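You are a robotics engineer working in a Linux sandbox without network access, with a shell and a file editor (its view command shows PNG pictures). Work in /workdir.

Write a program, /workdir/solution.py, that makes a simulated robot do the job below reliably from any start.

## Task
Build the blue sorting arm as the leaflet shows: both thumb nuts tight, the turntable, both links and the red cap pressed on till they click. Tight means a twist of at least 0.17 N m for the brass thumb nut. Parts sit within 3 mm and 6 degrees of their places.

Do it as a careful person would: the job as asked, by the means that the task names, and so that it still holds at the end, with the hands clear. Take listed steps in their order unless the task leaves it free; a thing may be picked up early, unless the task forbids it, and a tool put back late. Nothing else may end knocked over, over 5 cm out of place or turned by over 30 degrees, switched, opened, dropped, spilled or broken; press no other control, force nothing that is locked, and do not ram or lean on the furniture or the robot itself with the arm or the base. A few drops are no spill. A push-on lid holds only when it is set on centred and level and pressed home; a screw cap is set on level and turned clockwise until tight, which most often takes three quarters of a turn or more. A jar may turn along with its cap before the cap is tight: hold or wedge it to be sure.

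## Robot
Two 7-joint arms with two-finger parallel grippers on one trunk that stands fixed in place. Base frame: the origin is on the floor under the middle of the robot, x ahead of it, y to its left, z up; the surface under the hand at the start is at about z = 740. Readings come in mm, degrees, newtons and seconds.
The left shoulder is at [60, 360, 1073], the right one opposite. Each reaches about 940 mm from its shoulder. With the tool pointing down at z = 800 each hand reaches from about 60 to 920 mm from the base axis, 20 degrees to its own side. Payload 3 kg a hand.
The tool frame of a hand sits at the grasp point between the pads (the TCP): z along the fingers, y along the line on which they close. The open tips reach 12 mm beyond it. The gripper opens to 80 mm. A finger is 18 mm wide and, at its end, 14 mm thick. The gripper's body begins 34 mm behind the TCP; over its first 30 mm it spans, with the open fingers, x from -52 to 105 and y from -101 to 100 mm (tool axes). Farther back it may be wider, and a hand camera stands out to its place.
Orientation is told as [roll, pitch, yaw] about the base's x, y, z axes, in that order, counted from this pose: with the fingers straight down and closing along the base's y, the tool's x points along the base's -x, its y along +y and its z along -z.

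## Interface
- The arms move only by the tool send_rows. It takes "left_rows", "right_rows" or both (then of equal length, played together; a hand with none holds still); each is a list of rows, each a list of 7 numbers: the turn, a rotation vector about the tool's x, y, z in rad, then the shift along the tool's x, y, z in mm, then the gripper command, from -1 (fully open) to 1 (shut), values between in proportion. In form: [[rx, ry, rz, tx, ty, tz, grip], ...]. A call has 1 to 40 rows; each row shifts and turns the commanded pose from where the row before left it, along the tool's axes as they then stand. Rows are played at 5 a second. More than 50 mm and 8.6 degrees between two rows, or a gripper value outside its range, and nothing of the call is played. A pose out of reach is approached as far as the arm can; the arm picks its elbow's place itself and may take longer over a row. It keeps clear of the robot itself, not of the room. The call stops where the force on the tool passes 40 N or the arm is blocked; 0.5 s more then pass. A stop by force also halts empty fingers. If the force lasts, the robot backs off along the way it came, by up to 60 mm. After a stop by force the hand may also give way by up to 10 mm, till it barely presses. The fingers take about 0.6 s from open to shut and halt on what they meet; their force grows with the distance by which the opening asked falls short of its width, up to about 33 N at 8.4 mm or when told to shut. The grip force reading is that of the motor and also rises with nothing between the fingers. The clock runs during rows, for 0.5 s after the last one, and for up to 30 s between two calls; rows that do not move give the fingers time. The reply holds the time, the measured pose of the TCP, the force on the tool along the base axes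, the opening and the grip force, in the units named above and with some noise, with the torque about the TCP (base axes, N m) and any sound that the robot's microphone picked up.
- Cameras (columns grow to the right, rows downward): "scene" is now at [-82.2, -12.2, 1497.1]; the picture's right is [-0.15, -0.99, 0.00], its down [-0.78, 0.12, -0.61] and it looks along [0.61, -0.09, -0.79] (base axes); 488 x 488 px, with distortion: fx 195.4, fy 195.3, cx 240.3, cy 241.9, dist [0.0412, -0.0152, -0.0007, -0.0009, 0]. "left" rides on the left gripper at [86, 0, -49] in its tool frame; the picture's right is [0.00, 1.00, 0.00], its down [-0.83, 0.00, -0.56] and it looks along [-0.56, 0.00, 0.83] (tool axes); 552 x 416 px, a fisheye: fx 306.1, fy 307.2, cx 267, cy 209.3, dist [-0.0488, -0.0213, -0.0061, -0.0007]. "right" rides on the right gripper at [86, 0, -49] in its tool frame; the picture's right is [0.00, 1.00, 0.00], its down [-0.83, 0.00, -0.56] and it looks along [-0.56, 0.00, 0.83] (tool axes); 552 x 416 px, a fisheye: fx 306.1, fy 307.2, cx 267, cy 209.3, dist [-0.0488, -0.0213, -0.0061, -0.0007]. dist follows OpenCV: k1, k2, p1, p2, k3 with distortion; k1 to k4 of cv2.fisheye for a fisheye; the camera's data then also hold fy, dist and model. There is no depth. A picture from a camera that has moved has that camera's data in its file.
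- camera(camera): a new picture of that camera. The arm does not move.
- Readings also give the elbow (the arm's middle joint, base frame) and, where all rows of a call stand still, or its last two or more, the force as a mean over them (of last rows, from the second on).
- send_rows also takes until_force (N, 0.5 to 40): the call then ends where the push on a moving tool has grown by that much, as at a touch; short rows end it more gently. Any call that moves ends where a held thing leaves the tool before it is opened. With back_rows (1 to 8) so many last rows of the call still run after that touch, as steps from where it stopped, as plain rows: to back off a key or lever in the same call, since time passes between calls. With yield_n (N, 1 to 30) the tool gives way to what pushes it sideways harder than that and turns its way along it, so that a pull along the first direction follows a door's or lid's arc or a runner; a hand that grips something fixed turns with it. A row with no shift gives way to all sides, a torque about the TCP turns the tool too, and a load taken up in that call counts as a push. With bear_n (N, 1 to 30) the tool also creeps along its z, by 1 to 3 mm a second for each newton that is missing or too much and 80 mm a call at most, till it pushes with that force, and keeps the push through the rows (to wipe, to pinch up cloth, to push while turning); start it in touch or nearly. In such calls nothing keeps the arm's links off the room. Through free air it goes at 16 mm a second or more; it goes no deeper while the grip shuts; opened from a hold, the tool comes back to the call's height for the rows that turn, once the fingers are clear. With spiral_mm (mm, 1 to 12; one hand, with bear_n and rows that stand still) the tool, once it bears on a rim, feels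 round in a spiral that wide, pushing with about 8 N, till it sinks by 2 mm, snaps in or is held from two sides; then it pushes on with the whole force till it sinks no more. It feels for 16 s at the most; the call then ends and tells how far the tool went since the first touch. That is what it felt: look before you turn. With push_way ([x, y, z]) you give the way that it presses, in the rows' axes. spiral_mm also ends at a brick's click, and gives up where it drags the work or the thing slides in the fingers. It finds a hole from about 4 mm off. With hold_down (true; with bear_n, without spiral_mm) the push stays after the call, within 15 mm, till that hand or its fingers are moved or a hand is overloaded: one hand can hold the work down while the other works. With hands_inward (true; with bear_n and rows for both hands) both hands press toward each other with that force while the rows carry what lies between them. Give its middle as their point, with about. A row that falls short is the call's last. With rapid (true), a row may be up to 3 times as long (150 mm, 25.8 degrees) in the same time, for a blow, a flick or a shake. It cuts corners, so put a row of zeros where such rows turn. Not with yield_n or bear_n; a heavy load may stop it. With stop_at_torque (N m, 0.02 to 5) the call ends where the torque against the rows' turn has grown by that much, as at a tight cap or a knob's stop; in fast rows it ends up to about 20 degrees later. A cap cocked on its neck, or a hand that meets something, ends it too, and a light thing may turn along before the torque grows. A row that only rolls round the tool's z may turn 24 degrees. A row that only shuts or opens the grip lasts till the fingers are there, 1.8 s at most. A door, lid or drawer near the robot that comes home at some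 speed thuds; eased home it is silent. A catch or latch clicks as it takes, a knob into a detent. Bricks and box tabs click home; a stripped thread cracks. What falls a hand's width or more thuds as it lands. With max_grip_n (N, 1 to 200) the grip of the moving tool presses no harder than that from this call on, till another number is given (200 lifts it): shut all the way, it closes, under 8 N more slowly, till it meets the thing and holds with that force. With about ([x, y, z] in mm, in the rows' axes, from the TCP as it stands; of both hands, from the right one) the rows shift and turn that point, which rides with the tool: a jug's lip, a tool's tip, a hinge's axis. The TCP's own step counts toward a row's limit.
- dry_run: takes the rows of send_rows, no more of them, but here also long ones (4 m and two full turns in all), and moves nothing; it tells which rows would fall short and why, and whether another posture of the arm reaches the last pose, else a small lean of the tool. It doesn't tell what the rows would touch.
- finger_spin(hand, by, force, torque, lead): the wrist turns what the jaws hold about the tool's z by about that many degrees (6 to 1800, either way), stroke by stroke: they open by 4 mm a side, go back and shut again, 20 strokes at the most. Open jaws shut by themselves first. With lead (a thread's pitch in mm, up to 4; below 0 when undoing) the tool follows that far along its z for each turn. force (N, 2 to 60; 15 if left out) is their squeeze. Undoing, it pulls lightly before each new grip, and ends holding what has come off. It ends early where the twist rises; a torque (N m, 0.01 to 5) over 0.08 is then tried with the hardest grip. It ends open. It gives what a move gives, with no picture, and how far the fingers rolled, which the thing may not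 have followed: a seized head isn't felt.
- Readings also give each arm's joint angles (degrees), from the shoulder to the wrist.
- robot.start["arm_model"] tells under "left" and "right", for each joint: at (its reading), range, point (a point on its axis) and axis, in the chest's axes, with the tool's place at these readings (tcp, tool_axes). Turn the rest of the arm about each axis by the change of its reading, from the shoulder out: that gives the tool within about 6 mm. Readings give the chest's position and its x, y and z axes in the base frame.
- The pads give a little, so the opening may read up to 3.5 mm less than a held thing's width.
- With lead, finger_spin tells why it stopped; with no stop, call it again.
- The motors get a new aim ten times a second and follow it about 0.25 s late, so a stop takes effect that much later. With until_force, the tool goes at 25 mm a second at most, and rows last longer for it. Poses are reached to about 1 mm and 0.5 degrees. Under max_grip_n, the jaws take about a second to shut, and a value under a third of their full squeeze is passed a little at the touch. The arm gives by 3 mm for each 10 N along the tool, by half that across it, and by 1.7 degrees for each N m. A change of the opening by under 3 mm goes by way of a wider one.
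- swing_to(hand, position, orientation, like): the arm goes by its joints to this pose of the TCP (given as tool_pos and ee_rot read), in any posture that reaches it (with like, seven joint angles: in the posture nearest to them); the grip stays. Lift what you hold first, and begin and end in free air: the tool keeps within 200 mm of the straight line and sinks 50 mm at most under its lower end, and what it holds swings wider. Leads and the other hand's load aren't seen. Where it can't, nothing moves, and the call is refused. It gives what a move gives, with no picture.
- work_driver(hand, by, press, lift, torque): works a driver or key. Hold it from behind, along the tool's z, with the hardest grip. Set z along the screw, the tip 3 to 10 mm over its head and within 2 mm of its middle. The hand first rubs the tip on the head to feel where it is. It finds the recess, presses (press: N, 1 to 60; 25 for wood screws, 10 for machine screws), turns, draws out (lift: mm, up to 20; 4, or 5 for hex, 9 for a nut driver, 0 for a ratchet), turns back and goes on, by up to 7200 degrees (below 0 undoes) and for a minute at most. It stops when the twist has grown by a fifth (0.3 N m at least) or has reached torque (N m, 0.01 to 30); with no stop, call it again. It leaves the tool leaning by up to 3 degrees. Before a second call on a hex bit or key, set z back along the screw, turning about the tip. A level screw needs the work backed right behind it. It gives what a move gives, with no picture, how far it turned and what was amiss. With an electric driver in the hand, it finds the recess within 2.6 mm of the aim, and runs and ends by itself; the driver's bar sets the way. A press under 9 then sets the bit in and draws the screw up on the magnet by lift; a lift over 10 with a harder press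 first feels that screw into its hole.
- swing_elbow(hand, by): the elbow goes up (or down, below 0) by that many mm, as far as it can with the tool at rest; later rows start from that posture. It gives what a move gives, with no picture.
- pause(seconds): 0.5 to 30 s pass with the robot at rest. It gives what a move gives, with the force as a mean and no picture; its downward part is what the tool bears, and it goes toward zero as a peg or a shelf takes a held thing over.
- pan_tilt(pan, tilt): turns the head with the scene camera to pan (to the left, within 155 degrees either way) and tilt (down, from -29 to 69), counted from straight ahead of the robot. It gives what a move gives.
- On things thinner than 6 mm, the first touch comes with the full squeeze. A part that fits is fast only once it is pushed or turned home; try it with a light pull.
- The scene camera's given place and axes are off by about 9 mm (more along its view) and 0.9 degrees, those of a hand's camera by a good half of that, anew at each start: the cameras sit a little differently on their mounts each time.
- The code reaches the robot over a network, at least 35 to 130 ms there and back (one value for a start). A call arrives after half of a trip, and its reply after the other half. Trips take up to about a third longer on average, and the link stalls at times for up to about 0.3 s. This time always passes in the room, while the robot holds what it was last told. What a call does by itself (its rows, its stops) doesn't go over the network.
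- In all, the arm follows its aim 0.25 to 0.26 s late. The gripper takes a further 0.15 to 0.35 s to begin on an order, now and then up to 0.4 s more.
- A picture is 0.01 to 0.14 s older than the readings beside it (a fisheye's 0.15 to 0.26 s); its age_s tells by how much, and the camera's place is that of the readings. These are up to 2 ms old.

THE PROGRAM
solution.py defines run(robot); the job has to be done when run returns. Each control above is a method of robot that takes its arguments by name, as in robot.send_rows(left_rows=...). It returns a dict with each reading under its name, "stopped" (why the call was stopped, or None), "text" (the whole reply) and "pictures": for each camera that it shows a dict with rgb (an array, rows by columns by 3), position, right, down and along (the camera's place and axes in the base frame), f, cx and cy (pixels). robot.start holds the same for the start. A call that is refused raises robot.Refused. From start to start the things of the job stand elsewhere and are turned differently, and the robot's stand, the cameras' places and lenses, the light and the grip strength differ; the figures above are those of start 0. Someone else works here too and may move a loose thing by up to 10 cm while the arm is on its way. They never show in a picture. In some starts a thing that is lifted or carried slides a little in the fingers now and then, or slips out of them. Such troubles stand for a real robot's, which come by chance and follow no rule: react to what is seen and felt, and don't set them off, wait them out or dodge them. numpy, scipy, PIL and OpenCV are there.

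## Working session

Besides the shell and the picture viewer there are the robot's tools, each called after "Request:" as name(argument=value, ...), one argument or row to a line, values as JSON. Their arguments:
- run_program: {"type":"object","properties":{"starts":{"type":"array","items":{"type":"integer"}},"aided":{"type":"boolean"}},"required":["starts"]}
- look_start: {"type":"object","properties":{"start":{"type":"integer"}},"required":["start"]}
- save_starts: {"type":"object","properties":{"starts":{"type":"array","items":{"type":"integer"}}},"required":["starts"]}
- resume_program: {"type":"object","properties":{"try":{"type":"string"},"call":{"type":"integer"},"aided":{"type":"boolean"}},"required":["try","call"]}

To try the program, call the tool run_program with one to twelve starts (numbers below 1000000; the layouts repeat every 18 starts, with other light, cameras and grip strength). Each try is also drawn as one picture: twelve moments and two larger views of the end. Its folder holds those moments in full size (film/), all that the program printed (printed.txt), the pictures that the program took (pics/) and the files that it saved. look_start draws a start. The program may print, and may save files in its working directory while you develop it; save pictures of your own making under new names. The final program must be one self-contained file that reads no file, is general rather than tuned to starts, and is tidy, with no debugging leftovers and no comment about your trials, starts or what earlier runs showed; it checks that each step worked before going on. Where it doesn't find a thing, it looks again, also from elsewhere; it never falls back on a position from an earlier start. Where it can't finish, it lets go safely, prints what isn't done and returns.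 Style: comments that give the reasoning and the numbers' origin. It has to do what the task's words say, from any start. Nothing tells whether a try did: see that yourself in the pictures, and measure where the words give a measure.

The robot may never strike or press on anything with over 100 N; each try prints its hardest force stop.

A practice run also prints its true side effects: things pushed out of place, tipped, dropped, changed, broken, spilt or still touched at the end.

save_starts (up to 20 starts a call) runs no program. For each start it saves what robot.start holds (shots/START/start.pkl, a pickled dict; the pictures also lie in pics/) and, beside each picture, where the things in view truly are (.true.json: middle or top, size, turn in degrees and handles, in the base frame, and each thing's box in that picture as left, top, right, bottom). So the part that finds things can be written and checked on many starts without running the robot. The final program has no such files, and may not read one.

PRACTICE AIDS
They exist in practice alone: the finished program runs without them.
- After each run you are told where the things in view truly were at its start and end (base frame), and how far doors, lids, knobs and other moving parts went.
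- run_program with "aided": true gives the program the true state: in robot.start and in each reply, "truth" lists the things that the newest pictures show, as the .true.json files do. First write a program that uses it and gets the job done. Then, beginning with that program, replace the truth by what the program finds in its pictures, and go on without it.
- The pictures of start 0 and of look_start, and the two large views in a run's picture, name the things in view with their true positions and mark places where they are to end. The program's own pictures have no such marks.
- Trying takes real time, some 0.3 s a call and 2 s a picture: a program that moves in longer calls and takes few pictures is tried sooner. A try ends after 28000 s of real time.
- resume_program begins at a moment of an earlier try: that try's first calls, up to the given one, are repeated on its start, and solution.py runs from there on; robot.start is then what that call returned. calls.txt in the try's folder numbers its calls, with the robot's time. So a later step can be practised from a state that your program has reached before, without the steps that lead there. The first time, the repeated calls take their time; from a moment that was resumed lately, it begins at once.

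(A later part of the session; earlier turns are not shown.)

```bash
cd /workdir; cat src/60_eyes.py dev/log.py
```

```text
# --------------------------------------------------------------------------------------------
# Looking
# --------------------------------------------------------------------------------------------

ALLOWED = np.array([3.0, 6.0])   # mm and degrees by which a part may be off its place, from the task


def pointing(place, yaw=0, pitch=0):
    """A tool pose with level fingers; a positive pitch lifts the camera."""
    return shift(place) @ spin(Z, yaw) @ spin(Y, pitch) @ POINTING_DOWN


class Eyes:
    """Takes the hand cameras where they see well, and keeps the room's things up to date."""

    def __init__(self, room):
        self.room = room
        self.active = room.arms[0]   # the arm at work; the other is parked
        self.build_views = []        # the latest pictures of the build

    def use(self, arm):
        self.park(self.room.other(arm))
        self.active = arm

    def park(self, arm):
        parking = self.room.parking(arm)
        if not arm.near(parking, 30, 10) and not self.room.travel(arm, parking):
            raise Trouble(f'the {arm.side} hand has no clear way out')

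    def picture(self, arm):
        rgb = arm.robot.camera(camera=arm.side)['pictures'][arm.side]['rgb']
        hands = [Thing(hand_shape(round(a.opening), a is arm), a.pose) for a in self.room.arms]
        return View(rgb, arm.camera, arm.pose, hands)

    def look(self, arm, points, distance, earlier=(), but=None, turned=0):
        """A picture of the points from about that distance, from another side than the earlier views.

        turned: by how much the hand should also be turned from those views.  None if there is no way.
        """
        room, camera, target = self.room, arm.camera, points.mean(0)
        # The fingers fill the lower third of the picture, so the target is put above the middle.
        spots = [apply(camera.mount, reach * camera.rays(camera.centre + pixel))
                 for pixel in ((0, -55), (-100, -40), (100, -40)) for reach in (distance, 1.35 * distance)]
        turns = [pointing(target, yaw, pitch) for yaw in range(-180, 180, 20) for pitch in (-35, -18, 0, 20)]
        tools = np.array([turn @ shift(-spot) for turn in turns for spot in spots])
        joints, spare = arm.chain.solve(tools)
        eyes = (tools @ camera.mount)[:, :3, 3]
        cost = (np.degrees(abs(joints - arm.joints)).sum(1) / 200 + np.maximum(20 - spare, 0) / 20
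                + 3 * np.log(norm(eyes - target)))
        for view in earlier:
            cost += np.maximum(45 - angle(eyes - target, view.eye - target), 0) / 12
            cost += np.maximum(turned - angle(tools[:, :3, 1], view.tool[:3, 1]), 0) / 20
        best = [i for i in np.argsort(cost) if spare[i] > 3]
        for batch in (np.array(best[i:i + 60]) for i in range(0, len(best), 60)):
            batch = batch[room.gaps(arm, tools[batch], joints[batch]) > 14]
            for i in batch:
                blocking = [t for t in room.things(but) if t is not room.board]
                blocking += [Thing(hand_shape(round(arm.opening), True), tools[i])]
                other = room.other(arm)
                blocking += [Thing(hand_shape(round(other.opening), False), other.pose)]
                cost[i] += 6 * hidden(points, eyes[i], blocking).mean()
            for i in sorted(batch, key=lambda i: cost[i])[:5]:
                if room.travel(arm, tools[i]):
                    return self.picture(arm)
        return None

    def close_views(self, points, distance, but=None, count=2, earlier=()):
        """The earlier pictures and some more of the points, all from different sides, by the arm that is better placed."""
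        def effort(arm):
            return abs(norm(points.mean(0) - arm.chain.shoulder) - 500) - 120 * (arm is self.active)

        views, count = [*earlier], len(earlier) + count
        for arm in sorted(self.room.arms, key=effort):
            self.use(arm)
            while len(views) < count and (view := self.look(arm, points, distance, views, but)):
                views.append(view)
            if len(views) == count:
                return views
        raise Trouble('there is no place to look from')

    def overviews(self, arm, places):
        """Pictures from high above the places, with the camera lifted so as to look nearly straight down."""
        self.use(arm)
        views = []
        for x, y in places:
            poses = [pointing((x - back, y, TABLE + 310), 0, pitch) for back, pitch in ((0, 15), (50, 0), (110, -15))]
            if any(self.room.travel(arm, pose) for pose in poses):
                views.append(self.picture(arm))
        return views

    def sweep(self, arm):
        """Overviews of the arm's half of the board and the table beside it."""
        side = np.sign(arm.chain.shoulder[1])
        return self.overviews(arm, apply(self.room.base.pose, [(-40, 330 * side, 0), (0, 60 * side, 0)])[:, :2])

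    def survey(self):
        """Find the base, calibrate both cameras on it, and find the parts."""
        room, views = self.room, []
        for thing in (room.base, *room.parts):
            thing.pose = None
        for arm in room.arms[::-1]:
            side = np.sign(arm.chain.shoulder[1])
            for place in ((560, 200 * side), (500, 0), (660, 60 * side), (450, 400 * side)):
                if room.base.pose is None:
                    views = self.overviews(arm, [place])
                    room.base.pose = seek_base(views) if views else None
        if room.base.pose is None:
            raise Trouble('the base is not to be found')
        self.follow_base()
        room.leaflet.pose = seek_leaflet(views, room.board.pose)
        close = []
        for arm in room.arms[::-1]:
            views += self.sweep(arm)
            # Views with the hand turned different ways tell the mount's error from the base's place.
            own = []
            while len(own) < 4 and (view := self.look(arm, room.base.marks + Z, 200, own, room.base, 60)):
                own.append(view)
            close += own
        cameras = [arm.camera for arm in room.arms]
        fit([room.base], views + close, [], (10, 10, 0.3, 0.1, 0.1, 3), (24, 18, 14, 10, 8, 6, 4, 3, 2, 2, 2),
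            cameras=cameras)
        if any(agreement(room.base, [v for v in views + close if v.camera is c], [])[0] < 0.6 for c in cameras):
            raise Trouble('the cameras do not agree on the base')
        self.follow_base()
        room.leaflet.pose = seek_leaflet(views, room.board.pose)
        self.build_views = close[-2:]

        racked = [part for part in room.parts if part.rack is not None]
        for part in racked:
            part.pose = room.board.pose @ part.rack
        for part in racked:
            if refine(part, nearest_views(views + close, part.middle, 4), room.things(part), (3, 3, 1, 3, 3, 3)) < 0.5:
                part.pose = None
        doubtful = []
        for part in sorted(room.lost(), key=lambda p: (p.kind.colour == 'steel', -p.shape.radius)):
            _, share, part.pose = self.candidates(part, views + close, room.board.middle, 520)[0]
            if part.pose is not None and share < 0.7:
                doubtful.append(part)
        for part in doubtful:
            self.measure(part)
        self.find_lost()

    def follow_base(self):
        self.room.board.pose = self.room.racks.pose = self.room.base.pose

    def candidates(self, part, views, middle, reach, floor=None):
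        """Poses that the views suggest for a part, as search gives them, the best first."""
        room, known, found = self.room, self.room.things(part), [(-math.inf, 0, None)]
        for place in patches(part.kind, views, known, room.board.pose, middle, reach, floor or TABLE + MAT):
            if not any(share > 0.65 and norm(apply(pose, part.shape.middle) - place) < part.shape.radius
                       for _, share, pose in found):
                found.append(search(part.kind, views, known, place, floor or room.floor(place)))
        return sorted(found, key=lambda f: -f[0])

    def find_lost(self):
        """Look for each lost part where it was last seen, then all over the table."""
        room, wide = self.room, []
        for part in room.lost():
            last = part.last_seen
            if last is not None:
                spot = np.array([*last[:2], TABLE + 20])
                views = self.close_views(spot + 40 * np.vstack([np.eye(3, 3), -np.eye(2, 3)]), 230, count=3)
                self.recheck(views)
                # A part that fell over the build may have come to rest on top of it.
                floors = [None] + [TABLE + h for h in (55, 85, 115) if norm(spot - room.base.middle) < 170]
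                found = sorted((f for floor in floors for f in self.candidates(part, views, spot, 200, floor)),
                               key=lambda f: -f[0])
                if self.confirm(part, found):
                    continue
            wide = wide or [view for arm in room.arms for view in self.sweep(arm)]
            part.missing = not self.confirm(part, self.candidates(part, wide, room.board.middle, 600))

    def confirm(self, part, candidates):
        for _, share, pose in candidates[:3]:
            if share > 0.35:
                part.pose = pose
                if self.measure(part):
                    return True
        return False

    def measure(self, part):
        """Take two close pictures of a loose part and fit its pose; False, and the part lost, if it isn't there."""
        room, kind, start = self.room, part.kind, part.pose
        views = self.close_views(part.marks, 130 + part.shape.radius, part)
        known, place, floor = room.things(part), part.middle, max(part.bottom, TABLE)
        if part.rack is not None:
            racked = room.board.pose @ part.rack
            if np.less(apart(kind.nearest(start, racked), racked, kind.centre), (6, 12)).all():
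                part.pose = racked
                if refine(part, views, known, (2, 2, 0.3, 1.5, 1.5, 2), racked) > 0.55:
                    return True
        part.pose = start
        refine(part, views, known, FREE, start)
        share, length = agreement(part, views, known)
        found = [search(kind, views, known, place, floor if floor > TABLE + 25 else room.floor(place))]
        if plausible(kind, part.pose, views, known):
            found.append((merit(share, length), share, part.pose))
        _, share, pose = max(found, key=lambda f: f[0])
        if share < 0.5:
            part.lose(place)
            return False
        # A part that is all but at rest on the floor is taken to be so, unless the pictures object.
        part.pose = kind.levelled(pose)
        part.pose = shift(0, 0, room.floor(part.middle) - part.bottom) @ part.pose
        if np.greater(apart(kind.nearest(part.pose, pose), pose, kind.centre), (3, 9)).any() \
                or refine(part, views, known, (3, 3, 0.05, 0.05, 0.05, 5)) < share - 0.04:
            part.pose = pose
        part.pose, part.missing = kind.rolled(part.pose), False
        return True

    def shown(self, part, views):
        """The share of a known part's edges that the views show about where it should be, and their length."""
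        trial, known = Thing(part.shape, part.pose), self.room.things(part)
        fit([trial], views, known, (3, 3, 0.7, 1.5, 1.5, 4), (4, 3, 2))
        return agreement(trial, views, known, 1.5)

    def check(self, view, part):
        """Just before a grip: are the part and its loose neighbours still where they were measured?"""
        room, measured = self.room, part.pose
        for other in room.parts:
            if other.pose is not None and not other.fitted and norm(other.middle - part.middle) < 170 \
                    and view.sees(other.marks).mean() > 0.7:
                share, length = self.shown(other, [view])
                if length > 60 and share < 0.35 and (other.kind.colour == 'steel' or colour_share(
                        other.kind, other.pose, [view], room.things(other)) < 0.4):
                    other.lose()
        if room.lost():
            raise Trouble(f'the {room.lost()[0].name} is not where it was')
        trial = Thing(part.shape, measured)
        share = refine(trial, [view], room.things(part), (3, 3, 0.3, 0.5, 0.5, 5))
        distance, turn = apart(part.kind.nearest(trial.pose, measured), measured, part.kind.centre)
        if share < 0.4 or distance > 2.5 or turn > 5:
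            raise Trouble('it has moved since it was measured')

    def recheck(self, views):
        """A part that only rests in its place can be knocked out by later work: verify any that the views miss."""
        for part in self.room.parts:
            if part.fitted and not part.fast:
                share, length = self.shown(part, views)
                if length > 200 and share < 0.45:
                    self.verify(part)

    def measure_build(self, views):
        """Fit the base and all that is on it as one body, since the board slides under some 14 N."""
        room, built = self.room, self.room.built()
        others, before = [t for t in room.things() if t not in built], [t.pose for t in built]
        found = []
        for play, reaches in ((2, (4, 3, 2, 2)), (12, (24, 16, 10, 6, 4, 3, 2, 2))):
            if not found or found[0][0] < 0.55:
                for thing, pose in zip(built, before):
                    thing.pose = pose
                fit(built, views, others, (play, play, 0.1, 0.05, 0.05, play / 3), reaches)
                found.append((agreement(room.base, views, built[1:] + others)[0] - play / 200, [t.pose for t in built]))
        for thing, pose in zip(built, max(found, key=lambda f: f[0])[1]):
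            thing.pose = pose
        if apart(room.base.pose, before[0])[0] > 3:
            for part in room.parts:
                if part in others and part.bottom > TABLE + MAT / 2:
                    part.pose = room.base.pose @ inv(before[0]) @ part.pose
        self.follow_base()

    def measure_mates(self, part, views):
        for mate in part.mates:
            fit([mate], views, self.room.things(mate), (1, 1, 0.3, 1, 1, 1), (3, 2, 2))

    def measure_hold(self, arm):
        """See how the part sits in the fingers; where it has slid, the other hand's camera looks too."""
        room, part, gripped = self.room, arm.part, arm.pose @ arm.hold
        views, known = [self.picture(arm)], room.things()
        part.pose = gripped
        share = refine(part, views, known, (1.5, 0.3, 1.5, 1, 3, 1), arm.pose)
        distance, turn = apart(part.kind.nearest(part.pose, gripped), gripped, part.kind.centre)
        if share < 0.5 or distance > 2 or turn > 3:
            other = room.other(arm)
            second = self.look(other, part.marks, 170 + part.shape.radius)
            self.park(other)
            views += [second] if second else []
            # It can only have turned between the pads and sunk along them; the less, the likelier.
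            closing, spread, found = arm.pose[:3, 1], (8, 0.5, 8, 2, 15, 2), []
            for turn, sunk in itertools.product((0, -13, 13, -26, 26, -42, 42), (0, 8, 16, 24)):
                trial = Thing(part.shape, shift(sunk * (closing * closing[2] - Z))
                              @ spin(closing, turn, arm.pose[:3, 3]) @ gripped)
                fit([trial], views, known, spread, (10, 7, 5, 3, 2), arm.pose)
                found.append((agreement(trial, views, known)[0] - abs(turn) / 500 - sunk / 200, trial))
            trials = [trial for _, trial in sorted(found, key=lambda f: -f[0])[:3]]
            found = [(refine(t, views, known, spread, arm.pose, 5) - np.dot(apart(t.pose, gripped, part.kind.centre),
                                                                            (1 / 250, 1 / 600)), t.pose) for t in trials]
            share, part.pose = max(found, key=lambda f: f[0])
        if share < 0.4:
            part.pose = gripped
        arm.hold = inv(arm.pose) @ part.pose
        views[0].hands.append(Thing(part.shape, part.pose))
        return views[0]

    def verify(self, part, raised=0):
        """Look whether a part sits in its place, or so many mm above it; one that doesn't counts as loose again."""
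        room, views = self.room, []
        part.fitted = False
        for leeway in (1, part.leeway):
            views = self.build_views = self.close_views(part.marks, 140 + part.shape.radius, part, earlier=views)
            self.measure_build(views)
            self.measure_mates(part, views)
            part.pose = goal = room.goal(part, raised)
            seen = refine(part, views, room.things(part), (2.5, 2.5, 2.5, 3, 3, 3), goal) > 0.45
            part.pose = part.kind.nearest(part.pose, goal)
            if seen and (room.off_goal(part, raised) < leeway * ALLOWED).all():
                part.fitted = True
                return True
        if not seen:
            part.lose(apply(goal, part.shape.middle))
        return False
# ---- dev tail: logging and saving of views
import pickle, time, os, traceback, builtins
LOG = open('log.txt', 'w')
CLOCK = [0.0]; TRUTH = [None]
np.set_printoptions(suppress=True, linewidth=200, precision=1)
def log(*a):
    builtins.print(f'[{CLOCK[0]:6.1f}]', *a, file=LOG, flush=True)
def print(*a):
    log('PRINT', *a); builtins.print(*a)
def p6(T):
    return None if T is None else np.r_[T[:3, 3], Rotation.from_matrix(T[:3, :3]).as_euler('xyz', degrees=True)].round(1)
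def d6(T):
    return untwist(T) * np.repeat([1, 180 / math.pi], 3)
SHOTS = []
class Tap:
    def __init__(s, r): s.r = r; s.start = r.start; s.Refused = r.Refused; s.last = None; s.n = 0
    def __getattr__(s, k):
        f = getattr(s.r, k)
        def g(**kw):
            s.n += 1
            out = f(**kw)
            if k == 'camera': s.last = out
            CLOCK[0] = out.get('clock', CLOCK[0])
            if out.get('truth'): TRUTH[0] = out['truth']
            side = kw.get('hand') or ('left' if 'left_rows' in kw else 'right')
            opts = {a: b for a, b in kw.items() if a in ('until_force', 'bear_n', 'spiral_mm', 'yield_n', 'by')}
            if k != 'dry_run' and k != 'camera' and (out.get('stopped') or out.get('heard') or 'bear_n' in opts or 'by' in opts):
                log(f'      #{s.n}', opts, np.array(out[side + '_tool_pos']), 'F', np.array(out[side + '_force']), 'o', out[side + '_opening'],
                    str(out.get('stopped') or '').replace('the force on the tool changed by as much as was asked', 'touch')[:70].split(';')[0], 'HEARD ' + str(out['heard']) if out.get('heard') else '',
                    out.get('fingers rolled', ''))
            if k == 'dry_run' and 'every row' not in out['text']: log('      dry', out['text'][:150])
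            return out
        return g
WORDS = {'large servo': 'large servo', 'clamp plate': 'clamp', 'thumb nut': 'nut', 'turntable': 'turntable', 'side plate': 'side', 'small servo': 'small', 'bridge': 'bridge', 'link': 'link', 'electromagnet': 'electro', 'wooden head': 'head', 'forearm': 'forearm', 'red cap': 'cap'}
def true(part, pose=None):
    pose = part.pose if pose is None else pose
    ts = [t for t in TRUTH[0] or [] if WORDS[part.kind.name] in t['name']]
    if not ts or pose is None: return ''
    m = apply(pose, part.shape.middle); t = min(ts, key=lambda t: norm(m - t['centre']))
    return f"err {m - t['centre']} tilt {angle(pose[:3, 2], Z):.0f}/{t['tilt']} yaw {bearing(pose[:3, 0]):.0f}/{t['yaw'] + 90:.0f}"
def wrap(cls, name, before=None, after=None):
    f = getattr(cls, name)
    def g(self, *a, **k):
        if before: before(self, *a, **k)
        out = f(self, *a, **k)
        if after: after(out, self, *a, **k)
        return out
    setattr(cls, name, g)
def shot(v, self, arm):
    r = arm.robot.last; v.number = len(SHOTS)
    SHOTS.append(dict(side=arm.side, call=arm.robot.n, tool=arm.pose, given=arm.camera.given, mount=arm.camera.mount, truth=r.get('truth'), tag=traceback.extract_stack()[-3].name + '/' + traceback.extract_stack()[-5].name,
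                      pic={k: x for k, x in r['pictures'][arm.side].items() if k != 'rgb'}, arms=[(a.opening, a.pose) for a in self.room.arms], holds=[a.part and a.hold for a in self.room.arms],
                      flags=[(p.fitted, p.fast) for p in self.room.parts], poses=[t.pose for t in (self.room.base, self.room.board, self.room.racks, self.room.leaflet, *self.room.parts)]))
    pickle.dump(SHOTS, open('shots.pkl', 'wb'))
wrap(Eyes, 'picture', None, shot)
SHARES = []
_refine = refine
def refine(*a, **k):
    SHARES.append(_refine(*a, **k)); return SHARES[-1]
def surveyed(out, self):
    log('base', p6(self.room.base.pose), 'leaflet', p6(inv(self.room.base.pose) @ self.room.leaflet.pose))
    for p in self.room.parts:
        if p.rack is None or p.pose is None or p.kind is FOREARM: log('  ', p.name, p6(p.pose))
wrap(Eyes, 'survey', None, surveyed)
wrap(Eyes, 'measure', None, lambda out, s, p: log(f'  measure v{len(SHOTS) - 1}', p.name, out, f'{SHARES[-1]:.2f}', p6(p.pose), true(p)))
wrap(Eyes, 'verify', None, lambda out, s, p, raised=0: log(f'  verify v{len(SHOTS) - 1}', out, f'{SHARES[-1]:.2f}', p.pose is not None and d6(inv(s.room.base.pose @ p.place) @ p.pose), true(p), 'base', p6(s.room.base.pose)[[0, 1, 5]]))
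H = [None]
wrap(Eyes, 'measure_hold', lambda s, a: (H.__setitem__(0, a.hold), SHARES.clear()), lambda out, s, a: log(f'  hold v{len(SHOTS) - 1}', np.round(SHARES[-3:], 2).tolist(), 'change', np.r_[apply(a.hold, a.part.kind.centre) - apply(H[0], a.part.kind.centre), d6(a.hold @ inv(H[0]))[3:]], true(a.part)))
wrap(Eyes, 'find_lost', lambda s: s.room.lost() and log('  find', [(p.name, p.last_seen) for p in s.room.lost()]))
wrap(Job, 'advance', lambda s, p: log('==', p.name, f'#{s.room.arms[0].robot.n}'))
wrap(Job, 'take', lambda s, p, c, out: log('  take', c.arm.side, 'w', c.width, 'tcp', (inv(c.pose) @ c.tool)[:3, 3], 'tilt %.0f yaw %.0f cost %.1f' % (angle(c.tool[:3, 2], -Z), bearing(-c.tool[:3, 0]), c.cost),
                                          'home' if c.berth.final else f'STOPOVER {c.berth.poses[0][:3, 3]} steep {p.kind.steepness(c.berth.poses[0]):.0f}'),
     lambda out, s, p, c, o: log('  taken o', c.arm.opening, 'miss', d6(c.arm.hold @ inv(inv(c.tool) @ c.pose))))
wrap(Job, 'seat', lambda s, a, entry, home: log('  seat at', p6(home @ a.hold), 'tilt %.0f' % angle(a.pose[:3, 2], -Z), f'#{a.robot.n}'),
     lambda out, s, a, entry, home: log(f'  seated short {out:.1f}', 'click' if a.clicked else '', d6(inv(home @ a.hold) @ a.pose @ a.hold)))
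wrap(Job, 'press', None, lambda out, s, a, home, way: log('  pressed', 'click' if a.clicked else 'NO CLICK', d6(inv(home @ a.hold) @ a.pose @ a.hold)))
wrap(Job, 'insert', None, lambda out, s, a, berth, pose: out or log('  INSERT FAILED'))
wrap(Job, 'lower', None, lambda out, s, a, pose: log('  lowered', d6(inv(pose) @ a.pose @ a.hold), 'tilt %.0f' % angle(a.pose[:3, 2], -Z)))
wrap(Arm, 'swing', None, lambda out, s, q: log('      swing', s.side, out, np.degrees(q).round(), s.stopped))
wrap(Eyes, 'shown', None, lambda out, s, p, v: out[0] < 0.55 and out[1] > 60 and log('      shown', p.name, f'{out[0]:.2f} {out[1]:.0f}'))
def succeeds(what, action, *arguments):
    try: action(*arguments)
    except Exception as fault:
        print(f'{what}: {fault}')
        if not isinstance(fault, Trouble): log('Error', traceback.format_exc())
        return False
    return True
_play = Arm.play
def play(self, poses, **options):
    _play(self, poses, **options)
    d = apart(self.pose, self.aim)
    if not options and (d[0] > 8 or d[1] > 4) and len(poses) < 40: log('      lag', self.side, len(poses), np.round(d, 1), np.degrees(self.joints).round())
Arm.play = play
_run = run
def run(robot):
    try: _run(Tap(robot))
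    except Exception:
        log(traceback.format_exc()); builtins.print(traceback.format_exc()[-600:])
    log('end, cpu', round(time.process_time()), 'pictures', len(SHOTS))
```

```bash
cd /workdir; cat src/70_grips.py src/75_plan.py dev/resume.py dev/x1.py dev/q2.py
```

```text
# --------------------------------------------------------------------------------------------
# Choosing a grip
# --------------------------------------------------------------------------------------------

BACK = 56.0    # drawn back by this, the fingertips are 10 mm clear of anything that fits before the palm
SPARE = 8.0    # by how much the fingers open wider than the part


class Grips:
    """Ways to hold a part: tool poses in the part's axes, with the width held and a cost."""

    def __init__(self, tools, widths, costs):
        self.tools, self.widths, self.costs = np.array(tools), np.array(widths, float), np.array(costs, float)

    def tilts(self, shape, poses, slack=0):
        """For each pose of the part and each grip, how far the hand leans; infinite if too far, or into the floor."""
        floor = min(Thing(shape, poses[0]).bottom, TABLE + MAT)
        ups, index = np.unique(poses[:, 2].round(5), axis=0, return_inverse=True)
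        heights = (ups @ self.tools).swapaxes(0, 1)
        tilts = np.degrees(np.arccos(np.clip(-heights[..., 2], -1, 1)))
        fits = tilts < 76 + 5 * slack
        lowest = (heights[fits, :3] @ hand_corners(hand_boxes(0, 20)).T).min(1) + heights[fits, 3]
        fits[fits] = lowest > floor + 0.3 - slack
        return np.where(fits, tilts, np.inf)[index.ravel()]

    def usable(self, shape, poses):
        kept = np.isfinite(self.tilts(shape, poses)).any(0)
        return Grips(self.tools[kept], self.widths[kept], self.costs[kept])


@functools.lru_cache(maxsize=None)
def all_grips(kind):
    """Each of the kind's holds, from every 15 degrees round its closing axis, with the pads more or less on it."""
    offsets = np.array(list(itertools.product((0, -3, 3, -5.5, 5.5, -8, 8), [0], (0, 2, 4, 6, 8, 10, 11.5))))
    plane = np.array(list(itertools.product(np.arange(-20.5, 21), [0], np.arange(-20.5, 21))))
    found = []
    for point, axis, width, cost in kind.holds:
        first = shift(point) @ align(Y, axis)
        faces = [kind.shape.inside(apply(first, plane + k * (width / 2 - 0.9) * Y)) for k in BOTH]
        contact = apply(first, plane[faces[0] & faces[1]])   # square millimetres where both pads would bear
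        for turn, over in itertools.product(range(0, 360, 15), (0, 180)):
            tool = first @ spin(Y, turn) @ spin(Z, over)
            local = apply(inv(tool), contact) + offsets[:, None]
            areas = ((abs(local[..., 0]) < 9) & (abs(local[..., 2] - 0.5) < 11.5)).sum(1)
            found += [(tool @ shift(-offset), width, cost + 40 / (area + 5) + abs(offset) @ (0.22, 0, 0.07))
                      for offset, area in zip(offsets, areas) if area >= 10]
    return Grips(*zip(*found))


class Station:
    """A place where the part is taken or set down, in any of some poses, with the cost of each grip there.

    out: the way the part goes from there, or comes.  Costs are first guessed from the tool's tilt,
    and only the promising ones are worked out.  A grip that is already taken is judged less strictly.
    """

    def __init__(self, room, arm, part, grips, poses, out, prices=0, taking=False):
        self.room, self.arm, self.part, self.grips, self.out, self.taking = room, arm, part, grips, out, taking
        self.poses, self.slack = poses, 2.0 * (arm.part is part)
        self.costs = grips.tilts(part.shape, poses, self.slack) / (40 if taking else 20) + np.reshape(prices, (-1, 1))
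        for tool in arm.shunned:
            local = np.linalg.inv(poses) @ tool
            parallel = np.tensordot(local[:, :3, :3], grips.tools[:, :3, :3], [(1, 2)] * 2) > 2.85
            self.costs += 1.5 * parallel * (norm(local[:, None, :3, 3] - grips.tools[:, :3, 3]) < 12)
        self.known = np.isinf(self.costs)

    def points(self):
        return self.room.cloud(self.poses[:, :3, 3], 190 + 2 * self.part.shape.radius, self.part)

    def parked(self):
        other = self.room.other(self.arm)
        return other.chain.solve(self.room.parking(other)[None])[0][0]

    def work_out(self, columns):
        """Replace the best guesses for some grips by their true costs."""
        rows = np.argsort(np.where(self.known[:, columns], np.inf, self.costs[:, columns]), 0)[:12]
        rows, columns = (a[~self.known[rows, columns]] for a in np.broadcast_arrays(rows, columns))
        self.known[rows, columns] = True
        for width in np.unique(self.grips.widths[columns]):
            which = self.grips.widths[columns] == width
            grips = self.grips.tools[columns[which]]
            self.costs[rows[which], columns[which]] += self.cost(self.poses[rows[which]] @ grips, grips, width)

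    def cost(self, tools, grips, width):
        """The price of narrow gaps and of joints near their limits; infinite where the hand doesn't fit or reach."""
        room, chain = self.room, self.arm.chain
        costs, left = np.zeros(len(tools)), np.arange(len(tools))

        def charge(test, least, ample, price):
            nonlocal left
            if len(left):
                margin = test(left) + self.slack
                costs[left] += np.where(margin < least, np.inf, price * np.maximum(1 - margin / ample, 0))
                left = left[margin >= least]

        opened, shut = hand_boxes(width, width + SPARE, BACK), hand_boxes(width, width)
        points = self.points[norm(self.points - tools[:, :3, 3].mean(0)) < 200 + np.ptp(tools[:, :3, 3], axis=0).max()]
        charge(lambda i: room.corner_gap(tools[i], hand_corners(opened)), 0.3, 2, 0.4)
        if self.taking:   # all of the part but the faces that are held
            charge(lambda i: hand_gap(grips[i], hand_boxes(width + 6, width + SPARE, BACK), self.part.shape.cloud), 1.2, 3, 1)
        charge(lambda i: hand_gap(tools[i], opened, points), 1.0, 6, 2)
        for share in (0.4, 1):
            charge(lambda i: hand_gap(shift(share * self.out) @ tools[i], shut, points), 1.0, 4, 1)
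        joints = np.zeros((len(tools), 7))

        def reach(i):
            joints[i], spare = chain.solve(tools[i])
            ends = (tools[i] @ shift(-BACK * Z), shift(self.out) @ tools[i])
            return np.min([spare] + [chain.solve(end, joints[i])[1] for end in ends], 0)

        charge(reach, 4, 25, 2)
        charge(lambda i: room.link_gap(self.arm, joints[i], self.parked), 8, 25, 1)
        return costs + 0.6 * ((joints[:, 6] - chain.middle[6]) / chain.span[6]) ** 2

    def best(self, column):
        """The tool's pose and the part's for a grip."""
        pose = self.poses[self.costs[:, column].argmin()]
        return pose @ self.grips.tools[column], pose


def best_grip(grips, stations, limit=math.inf):
    """The total cost and number of a grip within 0.5 of the cheapest, or None if there is none under the limit."""
    columns = np.arange(len(grips.costs))
    while True:
        totals = grips.costs + sum(s.costs.min(0) for s in stations)
        settled = np.all([s.known[s.costs.argmin(0), columns] for s in stations], 0)
        done, open_ = np.where(settled, totals, np.inf), np.where(settled, np.inf, totals)
        best = done.min(initial=math.inf)
        if open_.min(initial=math.inf) >= min(best - 0.5, limit):
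            return (best, done.argmin()) if best < limit else None
        batch = np.argsort(open_)[:60]
        for station in stations:
            batch = batch[~settled[batch] & (grips.costs[batch] + sum(s.costs[:, batch].min(0) for s in stations) < limit)]
            station.work_out(batch)
# --------------------------------------------------------------------------------------------
# Planning a carry
# --------------------------------------------------------------------------------------------

YAWS = np.array([spin(Z, yaw) for yaw in range(0, 360, 30)])
HOVER = 26.0   # room under a carried part when it is looked at, enough for one that has slid in the fingers

# pose: the part's, as the grip takes it, which may be any that looks alike.
Carry = collections.namedtuple('Carry', 'cost arm tool pose width berth')


class Berth:
    """Where a part is to be put: its poses there with their prices, the way in, and for how far it is guided."""

    def __init__(self, poses, prices=0, way=-Z, lead=0, final=False):
        self.poses, self.prices, self.way, self.lead, self.final = poses, prices, way, lead, final

    def station(self, room, arm, part, grips):
        return Station(room, arm, part, grips, self.poses, -self.way * (self.lead + HOVER), self.prices)


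class Planner:
    """Plans for one part, as the room stands now."""

    def __init__(self, room, part):
        self.room, self.part, self.kind = room, part, part.kind
        # A link looks the same from both sides, but unless it has fallen it keeps facing as it was laid out.
        self.alike = self.kind.alike[:1 if self.kind is LINK and self.kind.steepness(part.pose) < 45 else None]
        goal = room.goal(part, part.thread)
        self.home = Berth(goal @ self.alike, 0, goal[:3, :3] @ part.place[:3, :3].T @ part.way,
                          part.lead - part.thread, final=True)
        # The move that frees it: up, unless it is half way home.
        self.out = (HOVER + 20) * (-self.home.way if room.off_goal(part)[0] < part.lead + 2 else Z)

    def spots(self):
        """Level places on the board and beside it, with room for a leaning hand and in easy reach; near ones first."""
        room, radius = self.room, self.part.shape.radius
        grid = np.array(list(itertools.product(range(-200, 101, 10), range(-520, 481, 10), [0])), float)
        edge = (abs(grid - BOARD.middle) - (BOARD.high - BOARD.low) / 2)[:, :2].max(1)
        grid[edge > 0, 2] = -MAT
        grid = apply(room.board.pose, grid[(abs(edge) > radius + 10) & (grid[:, 0] > radius - 210)])
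        grid = grid[room.slab_gap(grid + (radius + 5) * Z, False) > radius + 4]
        points = room.cloud(grid, 250, self.part)
        free = cKDTree(points[points[:, 2] > TABLE + MAT + 1, :2]).query(grid[:, :2])[0] - radius
        stretch = np.min([abs(norm(grid - arm.chain.shoulder) - 600) for arm in room.arms], 0)
        worth, found = np.where(free > 10, np.minimum(free, 110) - 0.2 * stretch, -np.inf), []
        while len(found) < 4 and np.isfinite(worth.max()):
            found.append(grid[worth.argmax()])
            worth[norm(grid - found[-1]) < 150] = -np.inf
        return sorted(found, key=lambda spot: norm(spot - self.part.middle))

    def stopover(self, spot, rest, yaws=YAWS):
        """A berth on the floor.  The hand can't tilt far there, so the part may be let go leaning, if it falls back."""
        kind, leans = self.kind, [(X, 0)]
        corners, height = apply(rest, kind.shape.corners), apply(rest, kind.centre)[2]
        for toward in (X, -X, Y, -Y):
            tipping = math.degrees(math.atan((corners[corners[:, 2] < 0.5] @ toward).max() / height))
            leans += [(np.cross(Z, toward), lean) for lean in (8, 16, 24) if lean < 0.7 * tipping]
        poses = shift(spot) @ yaws[:, None] @ np.array([kind.grounded(spin(*lean) @ rest) for lean in leans])
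        return Berth(poses.reshape(-1, 4, 4), np.tile([lean / 8 for _, lean in leans], len(yaws)))

    def rests(self, steepest):
        return sorted((r for r in self.kind.rests if self.kind.steepness(r) <= steepest), key=self.kind.steepness)

    def racks(self):
        return [] if self.part.rack is None else [Berth(self.room.board.pose @ self.part.rack @ self.alike, 1, lead=20)]

    def uprighter(self, pose, spots):
        """Berths in which the part would stand clearly more upright than at a pose."""
        steepest = self.kind.steepness(pose) - 35
        return [self.stopover(spot, rest) for rest in self.rests(steepest) for spot in spots] + (self.racks() if steepest > 0 else [])

    def carry(self, pose, berths, limit=math.inf):
        """The cheapest carry from a pose to one of the berths, or None."""
        room, part, plan, poses = self.room, self.part, None, pose @ self.alike
        grips = all_grips(self.kind).usable(part.shape, poses)
        for arm in sorted(room.arms, key=lambda arm: norm(pose[:3, 3] - arm.chain.shoulder)):
            taking = Station(room, arm, part, grips, poses, self.out, taking=True)
            for berth in berths:
                if found := best_grip(grips, [taking, berth.station(room, arm, part, grips)], limit):
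                    plan, limit = Carry(found[0], arm, *taking.best(found[1]), grips.widths[found[1]], berth), found[0] - 0.3
        return plan

    def detour(self, steepest):
        """A carry to a stopover, with the part so turned there that the next carry takes it home or more upright."""
        for rest, spot in itertools.product(self.rests(steepest), self.spots):
            onward, plan, limit = [self.home, *self.uprighter(rest, [spot])], None, math.inf
            for yaws in [YAWS] if self.kind.round and abs(rest[2, 2]) > 0.99 else YAWS[:, None]:
                berth = self.stopover(spot, rest, yaws)
                if (first := self.carry(self.part.pose, [berth], limit - 3)) \
                        and (second := self.carry(berth.poses[0], onward, limit - first.cost)):
                    plan, limit = first, first.cost + second.cost - 0.5
            if plan:
                return plan
        return None

    def next_carry(self):
        """Straight home if a fair grip allows it; else to a place where the part stands more upright, or more freely."""
        pose, steepness = self.part.pose, self.kind.steepness(self.part.pose)
        return (self.carry(pose, [self.home], 9) or self.carry(pose, self.uprighter(pose, []), 9)
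                or self.detour(steepness - 35) or self.carry(pose, [self.home])
                or self.carry(pose, self.uprighter(pose, self.spots)) or self.detour(steepness + 20))

    def anywhere(self):
        """Berths for the part in the fingers; at worst it is put down as it hangs, from a little height."""
        berths = self.racks()
        hanging = self.kind.grounded(frame(self.part.pose[:3, :3]))
        for i, spot in enumerate(self.spots):
            for rest in self.kind.rests:
                berths.append(self.stopover(spot, rest))
                berths[-1].prices += i + self.kind.steepness(rest) / 20
            berths += [Berth(shift(spot + height * Z) @ YAWS @ hanging, 10 + i + height) for height in (0, 8, 20)]
        return berths


def berthing(room, arm, berths):
    """The cheapest (berth, part's pose there) for the part in the fingers, or None."""
    grips, plan, limit = Grips([inv(arm.hold)], [round(arm.held_width + 0.5)], [0]), None, math.inf
    for berth in berths:
        station = berth.station(room, arm, arm.part, grips)
        if found := best_grip(grips, [station], limit):
            limit, plan = found[0], (berth, station.best(0)[1])
    return plan
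"""python3 dev/resume.py 020_start18 90 dev/x.py -> solution.py that restores the state at picture 90 and calls experiment(job)"""
import sys,pickle,base64,subprocess,numpy as np
run,i=sys.argv[1],int(sys.argv[2]); n=int(run.split('start')[1])
S=pickle.load(open(f'/workdir/runs/{run}/shots.pkl','rb')); s=S[i]
st=pickle.load(open(f'/workdir/shots/{n%18}/start.pkl','rb'))
L=lambda a: None if a is None else np.asarray(a).tolist()
cams={side:next(x for x in S[i::-1]+S if x['side']==side) for side in ('left','right')}
state=dict(start={k:v for k,v in st.items() if k not in('pictures','text')},
  cams={k:dict(pic={a:L(b) for a,b in c['pic'].items() if a in('f','fy','cx','cy','dist','right','down','along','position')},given=L(c['given']),mount=L(c['mount'])) for k,c in cams.items()},
  poses=[L(p) for p in s['poses']],holds=[L(h) for h in s['holds']],fitted=s.get('flags'),call=s['call'])
open('/tmp/res_tail.py','w').write(f'''
STATE={state!r}
def restore(robot):
    robot.n = STATE['call']
    now = robot.pause(seconds=0.5)
    robot.start = dict(STATE['start'], **{{k: v for k, v in now.items() if k != 'pictures'}})
    robot.start['pictures'] = {{k: dict(c['pic'], rgb=np.zeros((416, 552, 3))) for k, c in STATE['cams'].items()}}
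    job = Job(robot); room = job.room
    for t, p in zip((room.base, room.board, room.racks, room.leaflet, *room.parts), STATE['poses']):
        t.pose = None if p is None else np.array(p)
    for arm, h in zip(room.arms, STATE['holds']):
        arm.camera.given, arm.camera.mount = (np.array(STATE['cams'][arm.side][k]) for k in ('given', 'mount'))
        if h is not None:
            arm.hold, arm.held_width, arm.asked = np.array(h), arm.opening, 0
            arm.part = room.parts[[i for i, p in enumerate(room.parts) if p.pose is None or apart(p.pose, room.base.pose @ p.place, p.kind.centre)[0] > 8][0]]
    for i, p in enumerate(room.parts):
        if STATE['fitted']: p.fitted, p.fast = STATE['fitted'][i]; continue
        p.fitted = p.pose is not None and apart(p.pose, room.base.pose @ p.place, p.kind.centre)[0] < 5
    job.eyes.active = min(room.arms, key=lambda a: norm(a.pose[:3, 3] - room.base.middle))
    return job
def _run(robot):
    experiment(restore(robot))
''')
subprocess.run(['/workdir/build.sh','dev/log.py','/tmp/res_tail.py',*sys.argv[3:]])
print('resume',run,'at call',s['call'],s['tag'])
def tell(job, arm, what):
    out = arm.robot.camera(camera=arm.side)
    B = job.room.base.pose[:3, 3]
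    log(what, 'tool', (arm.pose[:3, 3] - B).round(1), 'F', arm.force, 'T', arm.torque * 100, 'o', arm.opening, 'CLICK' if arm.clicked else '',
        [(t['name'][-6:], (np.array(t['centre']) - B.round()).tolist(), t['tilt'], t['yaw'], t['foot_top_z']) for t in out['truth'] if any(w in t['name'] for w in ('link', 'small', 'side')) and -70 < t['centre'][1] - B[1] < 0])
def experiment(job):
    room = job.room; arm = room.arms[0]; part = arm.part; other = room.arms[1]
    job.eyes.measure_hold(arm)
    home = room.goal(part) @ inv(arm.hold); way = Y
    home = shift(-0.5, 0, 1.8) @ home
    arm.glide(shift(-9 * way) @ home, 5); arm.settle(shift(-9 * way) @ home); tell(job, arm, 'entry')
    arm.glide(shift(2 * way) @ home, 2, until_force=3); tell(job, arm, 'glide')
    for f in (8, 13):
        if arm.clicked: return
        arm.bear(way, f); tell(job, arm, f'bear {f}')
    if arm.clicked: return
    target = room.goal(part) @ shift(0, 0, 9)
    job.eyes.look(other, apply(target, 10 * np.vstack([np.eye(3), -np.eye(3)])), 150)
    hole = target[:3, 3]
    for a in (0, 2, 4, 6, -2, -4):
        arm.glide(spin(X, a, hole) @ shift(5 * way) @ home, 2); tell(job, arm, f'rock {a}')
        if arm.clicked: return
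    for d in (-1, -2, -3):
        arm.glide(shift(0, 5, d) @ home, 2); tell(job, arm, f'down {d}')
        if arm.clicked: return
"""per link attempt: truth of the mate and where the link was aimed"""
import sys,pickle,glob,numpy as np,re
for d in sorted(glob.glob(f'/workdir/runs/{sys.argv[1]}_*')):
    S=pickle.load(open(d+'/shots.pkl','rb')); L=open(d+'/log.txt').read().splitlines(); side=None; out=[]
    for k,l in enumerate(L):
        if '==' in l: side=1 if 'left link' in l else -1 if 'right link' in l else None
        if side and 'hold v' in l: v=int(re.search(r'hold v(\d+)',l)[1]); herr=l[l.find('err'):l.find('tilt')]
        if side and 'seat at' in l:
            p=np.array(re.search(r'\[([^\]]*)\] tilt',l[10:])[1].split(),float)
            if p[2]<800: continue
            s=S[v]; ts=[t for t in s['truth'] if 'small' in t['name'] and t['centre'][2]>800]
            if not ts: continue
            t=min(ts,key=lambda t:np.linalg.norm(np.array(t['centre'])-p[:3]))
            res=next(x for x in L[k+1:] if 'pressed click' in x or 'FAILED' in x or 'PRINT' in x or 'verify' in x)
            seated=next(x for x in L[k+1:] if 'seated' in x or 'PRINT' in x)
            out.append('%s %s aim-servo dx %.1f dy %.1f servo z %s tilt %d yaw %+.1f %s | %s'%('L' if side>0 else 'R','CLICK' if 'click' in res else '  -  ',p[0]-t['centre'][0],side*(p[1]-t['centre'][1]),t['foot_top_z'],t['tilt'],(p[5]-t['yaw']+90)%180-90,herr,seated[20:]))
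    print(d[-11:])
    for sd in 'RL':
        o=[x for x in out if x[0]==sd]
        for x in (o if len(o)<4 else o[:2]+['...%d'%len(o)]+o[-1:]): print('  ',re.sub(' +',' ',x))
```

```bash
cd /workdir; export OMP_NUM_THREADS=1 OPENBLAS_NUM_THREADS=1; python3 dev/q2.py 028; cat dev/tr.py; ls runs/028_start28 runs/028_start28/film | head -40
```

```text
028_start21
   R - aim-servo dx -0.9 dy 16.2 servo z [824.0, 854.0] tilt 88 yaw +0.3 err [-0.3 0.5 -0.7] | ort -0.2 [-1.4 -0. 2. -0.2 0.1 -0.1]
   R - aim-servo dx 0.1 dy 17.1 servo z [824.0, 854.0] tilt 88 yaw +0.4 err [ 0.7 -0.1 -1.1] | ort -0.3 [-0.6 -0.5 1.5 -0.8 0.3 -0.3]
   ...33
   R - aim-servo dx -0.6 dy 16.9 servo z [824.0, 854.0] tilt 88 yaw +0.7 err [ 0.2 0.1 -0.2] | ort -0.6 [ 0. 0.4 0.6 -0.2 0.1 0.2]
028_start22
   R CLICK aim-servo dx 0.2 dy 17.2 servo z [823.0, 852.0] tilt 90 yaw -0.4 err [-0.2 -0.4 -0.4] | ort -0.3 [-0.1 0.1 1.3 -0.3 0.1 -0.2]
   L - aim-servo dx 0.2 dy 16.9 servo z [823.0, 852.0] tilt 90 yaw +0.9 err [0.5 0.2 8. ] | ort -0.9 [ 0.7 -0.7 0.3 0.2 -0. 0.1]
   L - aim-servo dx 0.4 dy 17.7 servo z [823.0, 853.0] tilt 88 yaw +0.9 err [ 0.1 -0.2 8.2] | ort 0.3 [-0.2 0.9 -1.1 0.6 0.1 -0.2]
   ...5
   L CLICK aim-servo dx -0.3 dy 17.6 servo z [823.0, 852.0] tilt 89 yaw +1.2 err [ 0.6 0.2 -0.3] | ort -0.7 [ 0.8 -1. 1.1 -0.2 -0.2 0.1]
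028_start23
   R - aim-servo dx -0.6 dy 16.8 servo z [823.0, 852.0] tilt 90 yaw -0.9 err [0.1 0.2 0.3] | ort 0.1 [-0.7 0.2 1.3 0.2 0.2 -0. ]
   R - aim-servo dx 0.7 dy 18.5 servo z [823.0, 852.0] tilt 89 yaw +0.2 err [ 0.4 -0.4 0.2] | ort -0.9 [-0.4 0.8 1.1 -0. -0.1 0.2]
   ...7
   R CLICK aim-servo dx 0.0 dy 16.6 servo z [823.0, 852.0] tilt 90 yaw -1.0 err [ 0.8 0.2 -0.6] | ort -0.3 [-0.3 0.5 2.1 0.2 0.2 0.1]
   L - aim-servo dx -0.5 dy 16.6 servo z [823.0, 852.0] tilt 90 yaw +0.0 err [-0.1 -0.2 -0. ] | ort 0.3 [ 0.5 0.6 1.2 0.3 -0.3 0.1]
   L - aim-servo dx -0.3 dy 18.6 servo z [822.0, 853.0] tilt 87 yaw +0.4 err [0.4 0.3 0.1] | ort -0.4 [ 0.2 -0.4 1.3 -0. -0.1 0.1]
   ...9
   L CLICK aim-servo dx 0.5 dy 16.8 servo z [823.0, 852.0] tilt 89 yaw +0.1 err [ 0.3 0.6 -0.2] | ort 0.3 [ 0.3 0.1 1.2 -0.2 -0.4 -0.1]
028_start24
   R CLICK aim-servo dx -0.2 dy 17.0 servo z [823.0, 852.0] tilt 90 yaw +0.3 err [-0.2 0.3 -0.4] | ort -1.8 [ 0.1 1.5 0.1 -0.3 -0.1 0.1]
   L CLICK aim-servo dx -0.7 dy 17.2 servo z [823.0, 852.0] tilt 89 yaw +0.5 err [ 0.1 0.2 -1. ] | ort 1.0 [ 0. 1.1 0.7 0. 0.2 -0.1]
028_start25
   R - aim-servo dx 0.4 dy 16.5 servo z [823.0, 852.0] tilt 90 yaw +0.6 err [ 1.5 -0.1 -0.2] | ort -0.7 [ 0.2 0.1 1.6 -0.6 -0.3 -0.3]
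   R - aim-servo dx 0.1 dy 17.3 servo z [823.0, 852.0] tilt 90 yaw +0.6 err [ 2.1 0.3 -0.6] | ort -0.6 [ 0.3 0.4 1.7 -0.2 -0.3 -0.2]
   ...12
   R - aim-servo dx -1.9 dy 17.9 servo z [823.0, 852.0] tilt 89 yaw -1.8 err [ 1.3 -0.1 10.7] | ort -0.9 [-0.2 0.8 1.6 -0.1 -0.1 0.2]
028_start26
   R CLICK aim-servo dx -0.2 dy 16.6 servo z [823.0, 852.0] tilt 90 yaw +0.4 err [ 0.2 0. -2.9] | ort -1.9 [-0.3 1.9 -0.1 -0.1 0. -0. ]
   L CLICK aim-servo dx -0.7 dy 16.7 servo z [823.0, 852.0] tilt 90 yaw +0.0 err [-0.1 0. -1.5] | ort -0.3 [ 0.2 -0. -0.2 0.3 0.1 0.2]
028_start28
   R CLICK aim-servo dx 0.4 dy 17.9 servo z [823.0, 852.0] tilt 90 yaw -0.2 err [ 0.6 -0. -0.5] | ort -2.4 [ 0. 2.2 1.7 -0.2 0.2 0.2]
   L - aim-servo dx 0.3 dy 16.5 servo z [823.0, 852.0] tilt 90 yaw -0.1 err [ 0.1 0.4 -0.1] | ort 0.5 [0.5 0.7 1.4 0.2 0.4 0.1]
   L - aim-servo dx 1.4 dy 19.1 servo z [822.0, 853.0] tilt 87 yaw -0.9 err [ 0.1 0. -0.4] | ort -0.3 [-0.3 -0.4 1. -0. 0.2 -0.3]
   ...12
   L CLICK aim-servo dx 0.6 dy 18.7 servo z [823.0, 852.0] tilt 89 yaw +1.8 err [ 0.9 0.6 -1.1] | ort -1.0 [-0.6 -0.9 1.4 0.1 0. -0.2]
028_start29
   R - aim-servo dx 0.2 dy 17.1 servo z [823.0, 852.0] tilt 90 yaw +0.5 err [ 0.3 -0.2 0.3] | ort -0.3 [-0.4 -0.1 -0.8 -0.4 0.4 0.2]
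   R - aim-servo dx 1.1 dy 16.7 servo z [823.0, 852.0] tilt 90 yaw +0.5 err [ 0.3 0.3 -0.5] | ort 0.8 [-0.1 -0.5 1.1 0.2 -0.2 0.1]
   R CLICK aim-servo dx 0.8 dy 17.3 servo z [823.0, 852.0] tilt 89 yaw +0.6 err [ 0.5 -0.1 -0.9] | ort 0.2 [ 0.6 -0.1 1.1 0. 0.2 0. ]
   L - aim-servo dx -1.4 dy 17.1 servo z [823.0, 852.0] tilt 90 yaw +1.2 err [-0.4 0.7 0.1] | ort -0.7 [ 0.3 -0.5 1.6 0.2 0. 0.1]
   L - aim-servo dx 0.1 dy 19.1 servo z [822.0, 853.0] tilt 88 yaw +1.3 err [-0. 0.5 0.5] | ort -0.3 [ 0.4 -0.5 1. -0.2 0. -0.1]
   ...14
   L CLICK aim-servo dx -0.9 dy 18.3 servo z [822.0, 853.0] tilt 87 yaw +0.2 err [-0. -0.1 0.7] | ort -1.8 [ 0.1 -1.5 1.3 0.2 -0.5 0.1]
028_start30
   R CLICK aim-servo dx 0.8 dy 16.7 servo z [823.0, 852.0] tilt 90 yaw -0.8 err [ 0.3 0.4 -1.2] | ort -2.4 click [-0.3 2.7 -0.1 0.3 0.1 0.3]
   L CLICK aim-servo dx -0.1 dy 16.3 servo z [823.0, 852.0] tilt 90 yaw -0.7 err [-0.3 -0.4 -1.2] | ort -1.3 [-0.6 -1.5 0.1 -0.2 0. 0.2]
028_start33
   R - aim-servo dx -0.1 dy 16.7 servo z [823.0, 852.0] tilt 90 yaw +0.1 err [ 1.4 -0.6 0.2] | ort 0.5 [ 0.4 -0.6 0.7 -0.1 0.1 -0.3]
   R CLICK aim-servo dx 0.0 dy 17.1 servo z [823.0, 852.0] tilt 89 yaw -0.7 err [ 1.7 -0.5 -0.4] | ort -1.0 [ 0.4 1.1 1.8 0.1 -0. 0. ]
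   L CLICK aim-servo dx -0.2 dy 16.7 servo z [823.0, 852.0] tilt 90 yaw -0.4 err [ 0.7 -0.1 -0.3] | ort -0.0 [-0.3 0.3 1.7 0.3 -0.4 -0.2]
028_start34
   R CLICK aim-servo dx 0.3 dy 16.9 servo z [823.0, 852.0] tilt 90 yaw +0.9 err [-0.2 0.5 -0.8] | ort -0.9 [ 0.6 1.2 1.1 0.3 -0. 0.5]
   L - aim-servo dx 0.1 dy 16.8 servo z [823.0, 852.0] tilt 90 yaw -2.6 err [-0.4 0.4 -0.4] | ort 0.1 [ 0.7 0.2 1.1 0.1 -0. -0.1]
   L - aim-servo dx 0.1 dy 19.0 servo z [822.0, 853.0] tilt 87 yaw -3.2 err [ 0.3 0.2 -0.9] | ort -1.2 [-0. -0.8 1.1 0.3 -0. 0. ]
   ...8
   L CLICK aim-servo dx 0.1 dy 18.7 servo z [822.0, 853.0] tilt 88 yaw -1.1 err [-0.5 -0.3 -0.7] | ort -2.0 [ 0.8 -2. 0.1 0.1 -0.1 0.1]
028_start35
   R CLICK aim-servo dx 0.1 dy 16.9 servo z [823.0, 852.0] tilt 90 yaw +0.9 err [ 0.8 0.1 -0.6] | ort -0.9 [ 1. 0.9 -0.1 -0. -0.3 0. ]
   L - aim-servo dx -0.1 dy 16.9 servo z [823.0, 852.0] tilt 89 yaw +0.9 err [-0.7 0.2 0.5] | ort -0.2 [ 0.1 -0. 2.1 0.2 -0.1 -0.2]
   L - aim-servo dx 0.2 dy 17.8 servo z [822.0, 853.0] tilt 87 yaw +1.0 err [-0.9 0.4 0.6] | ort -0.5 [ 2.3 -0. 0.2 0.5 -0.2 0.1]
   ...13
   L CLICK aim-servo dx 0.7 dy 17.2 servo z [823.0, 852.0] tilt 90 yaw +1.0 err [-0.9 0.7 0.8] | ort 0.8 [ 0.9 0.7 1.5 -0.1 -0.1 -0. ]
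"""truth history: python3 dev/tr.py RUN word[,word] from to"""
import sys,pickle,numpy as np
S=pickle.load(open(f'/workdir/runs/{sys.argv[1]}/shots.pkl','rb')); W=sys.argv[2].split(','); last={}
for i in range(int(sys.argv[3]),min(int(sys.argv[4]),len(S))):
    s=S[i]; B=s['poses'][0]; B=np.r_[B[:2,3].round(),749] if B is not None else np.zeros(3)
    row=[(t['name'].split()[-1],(np.array(t['centre'])-B).astype(int).tolist(),t['tilt'],int(t['yaw']),[int(z-749) for z in t['foot_top_z']]) for t in s['truth'] or [] if any(w in t['name'] for w in W) and (len(sys.argv)>5 or np.abs(np.array(t['centre'])-B)[:2].max()<125)]
    print(i,s['call'],s['tag'].split('/')[0][:8],*row)
runs/028_start28:
calls.txt
film
film.png
log.txt
pics
printed.txt
shots.pkl
solution.py

runs/028_start28/film:
00_0s.png
01_43s.png
02_128s.png
03_210s.png
04_456s.png
05_805s.png
06_1098s.png
07_1438s.png
08_1797s.png
09_2209s.png
10_2743s.png
11_3365s.png
```

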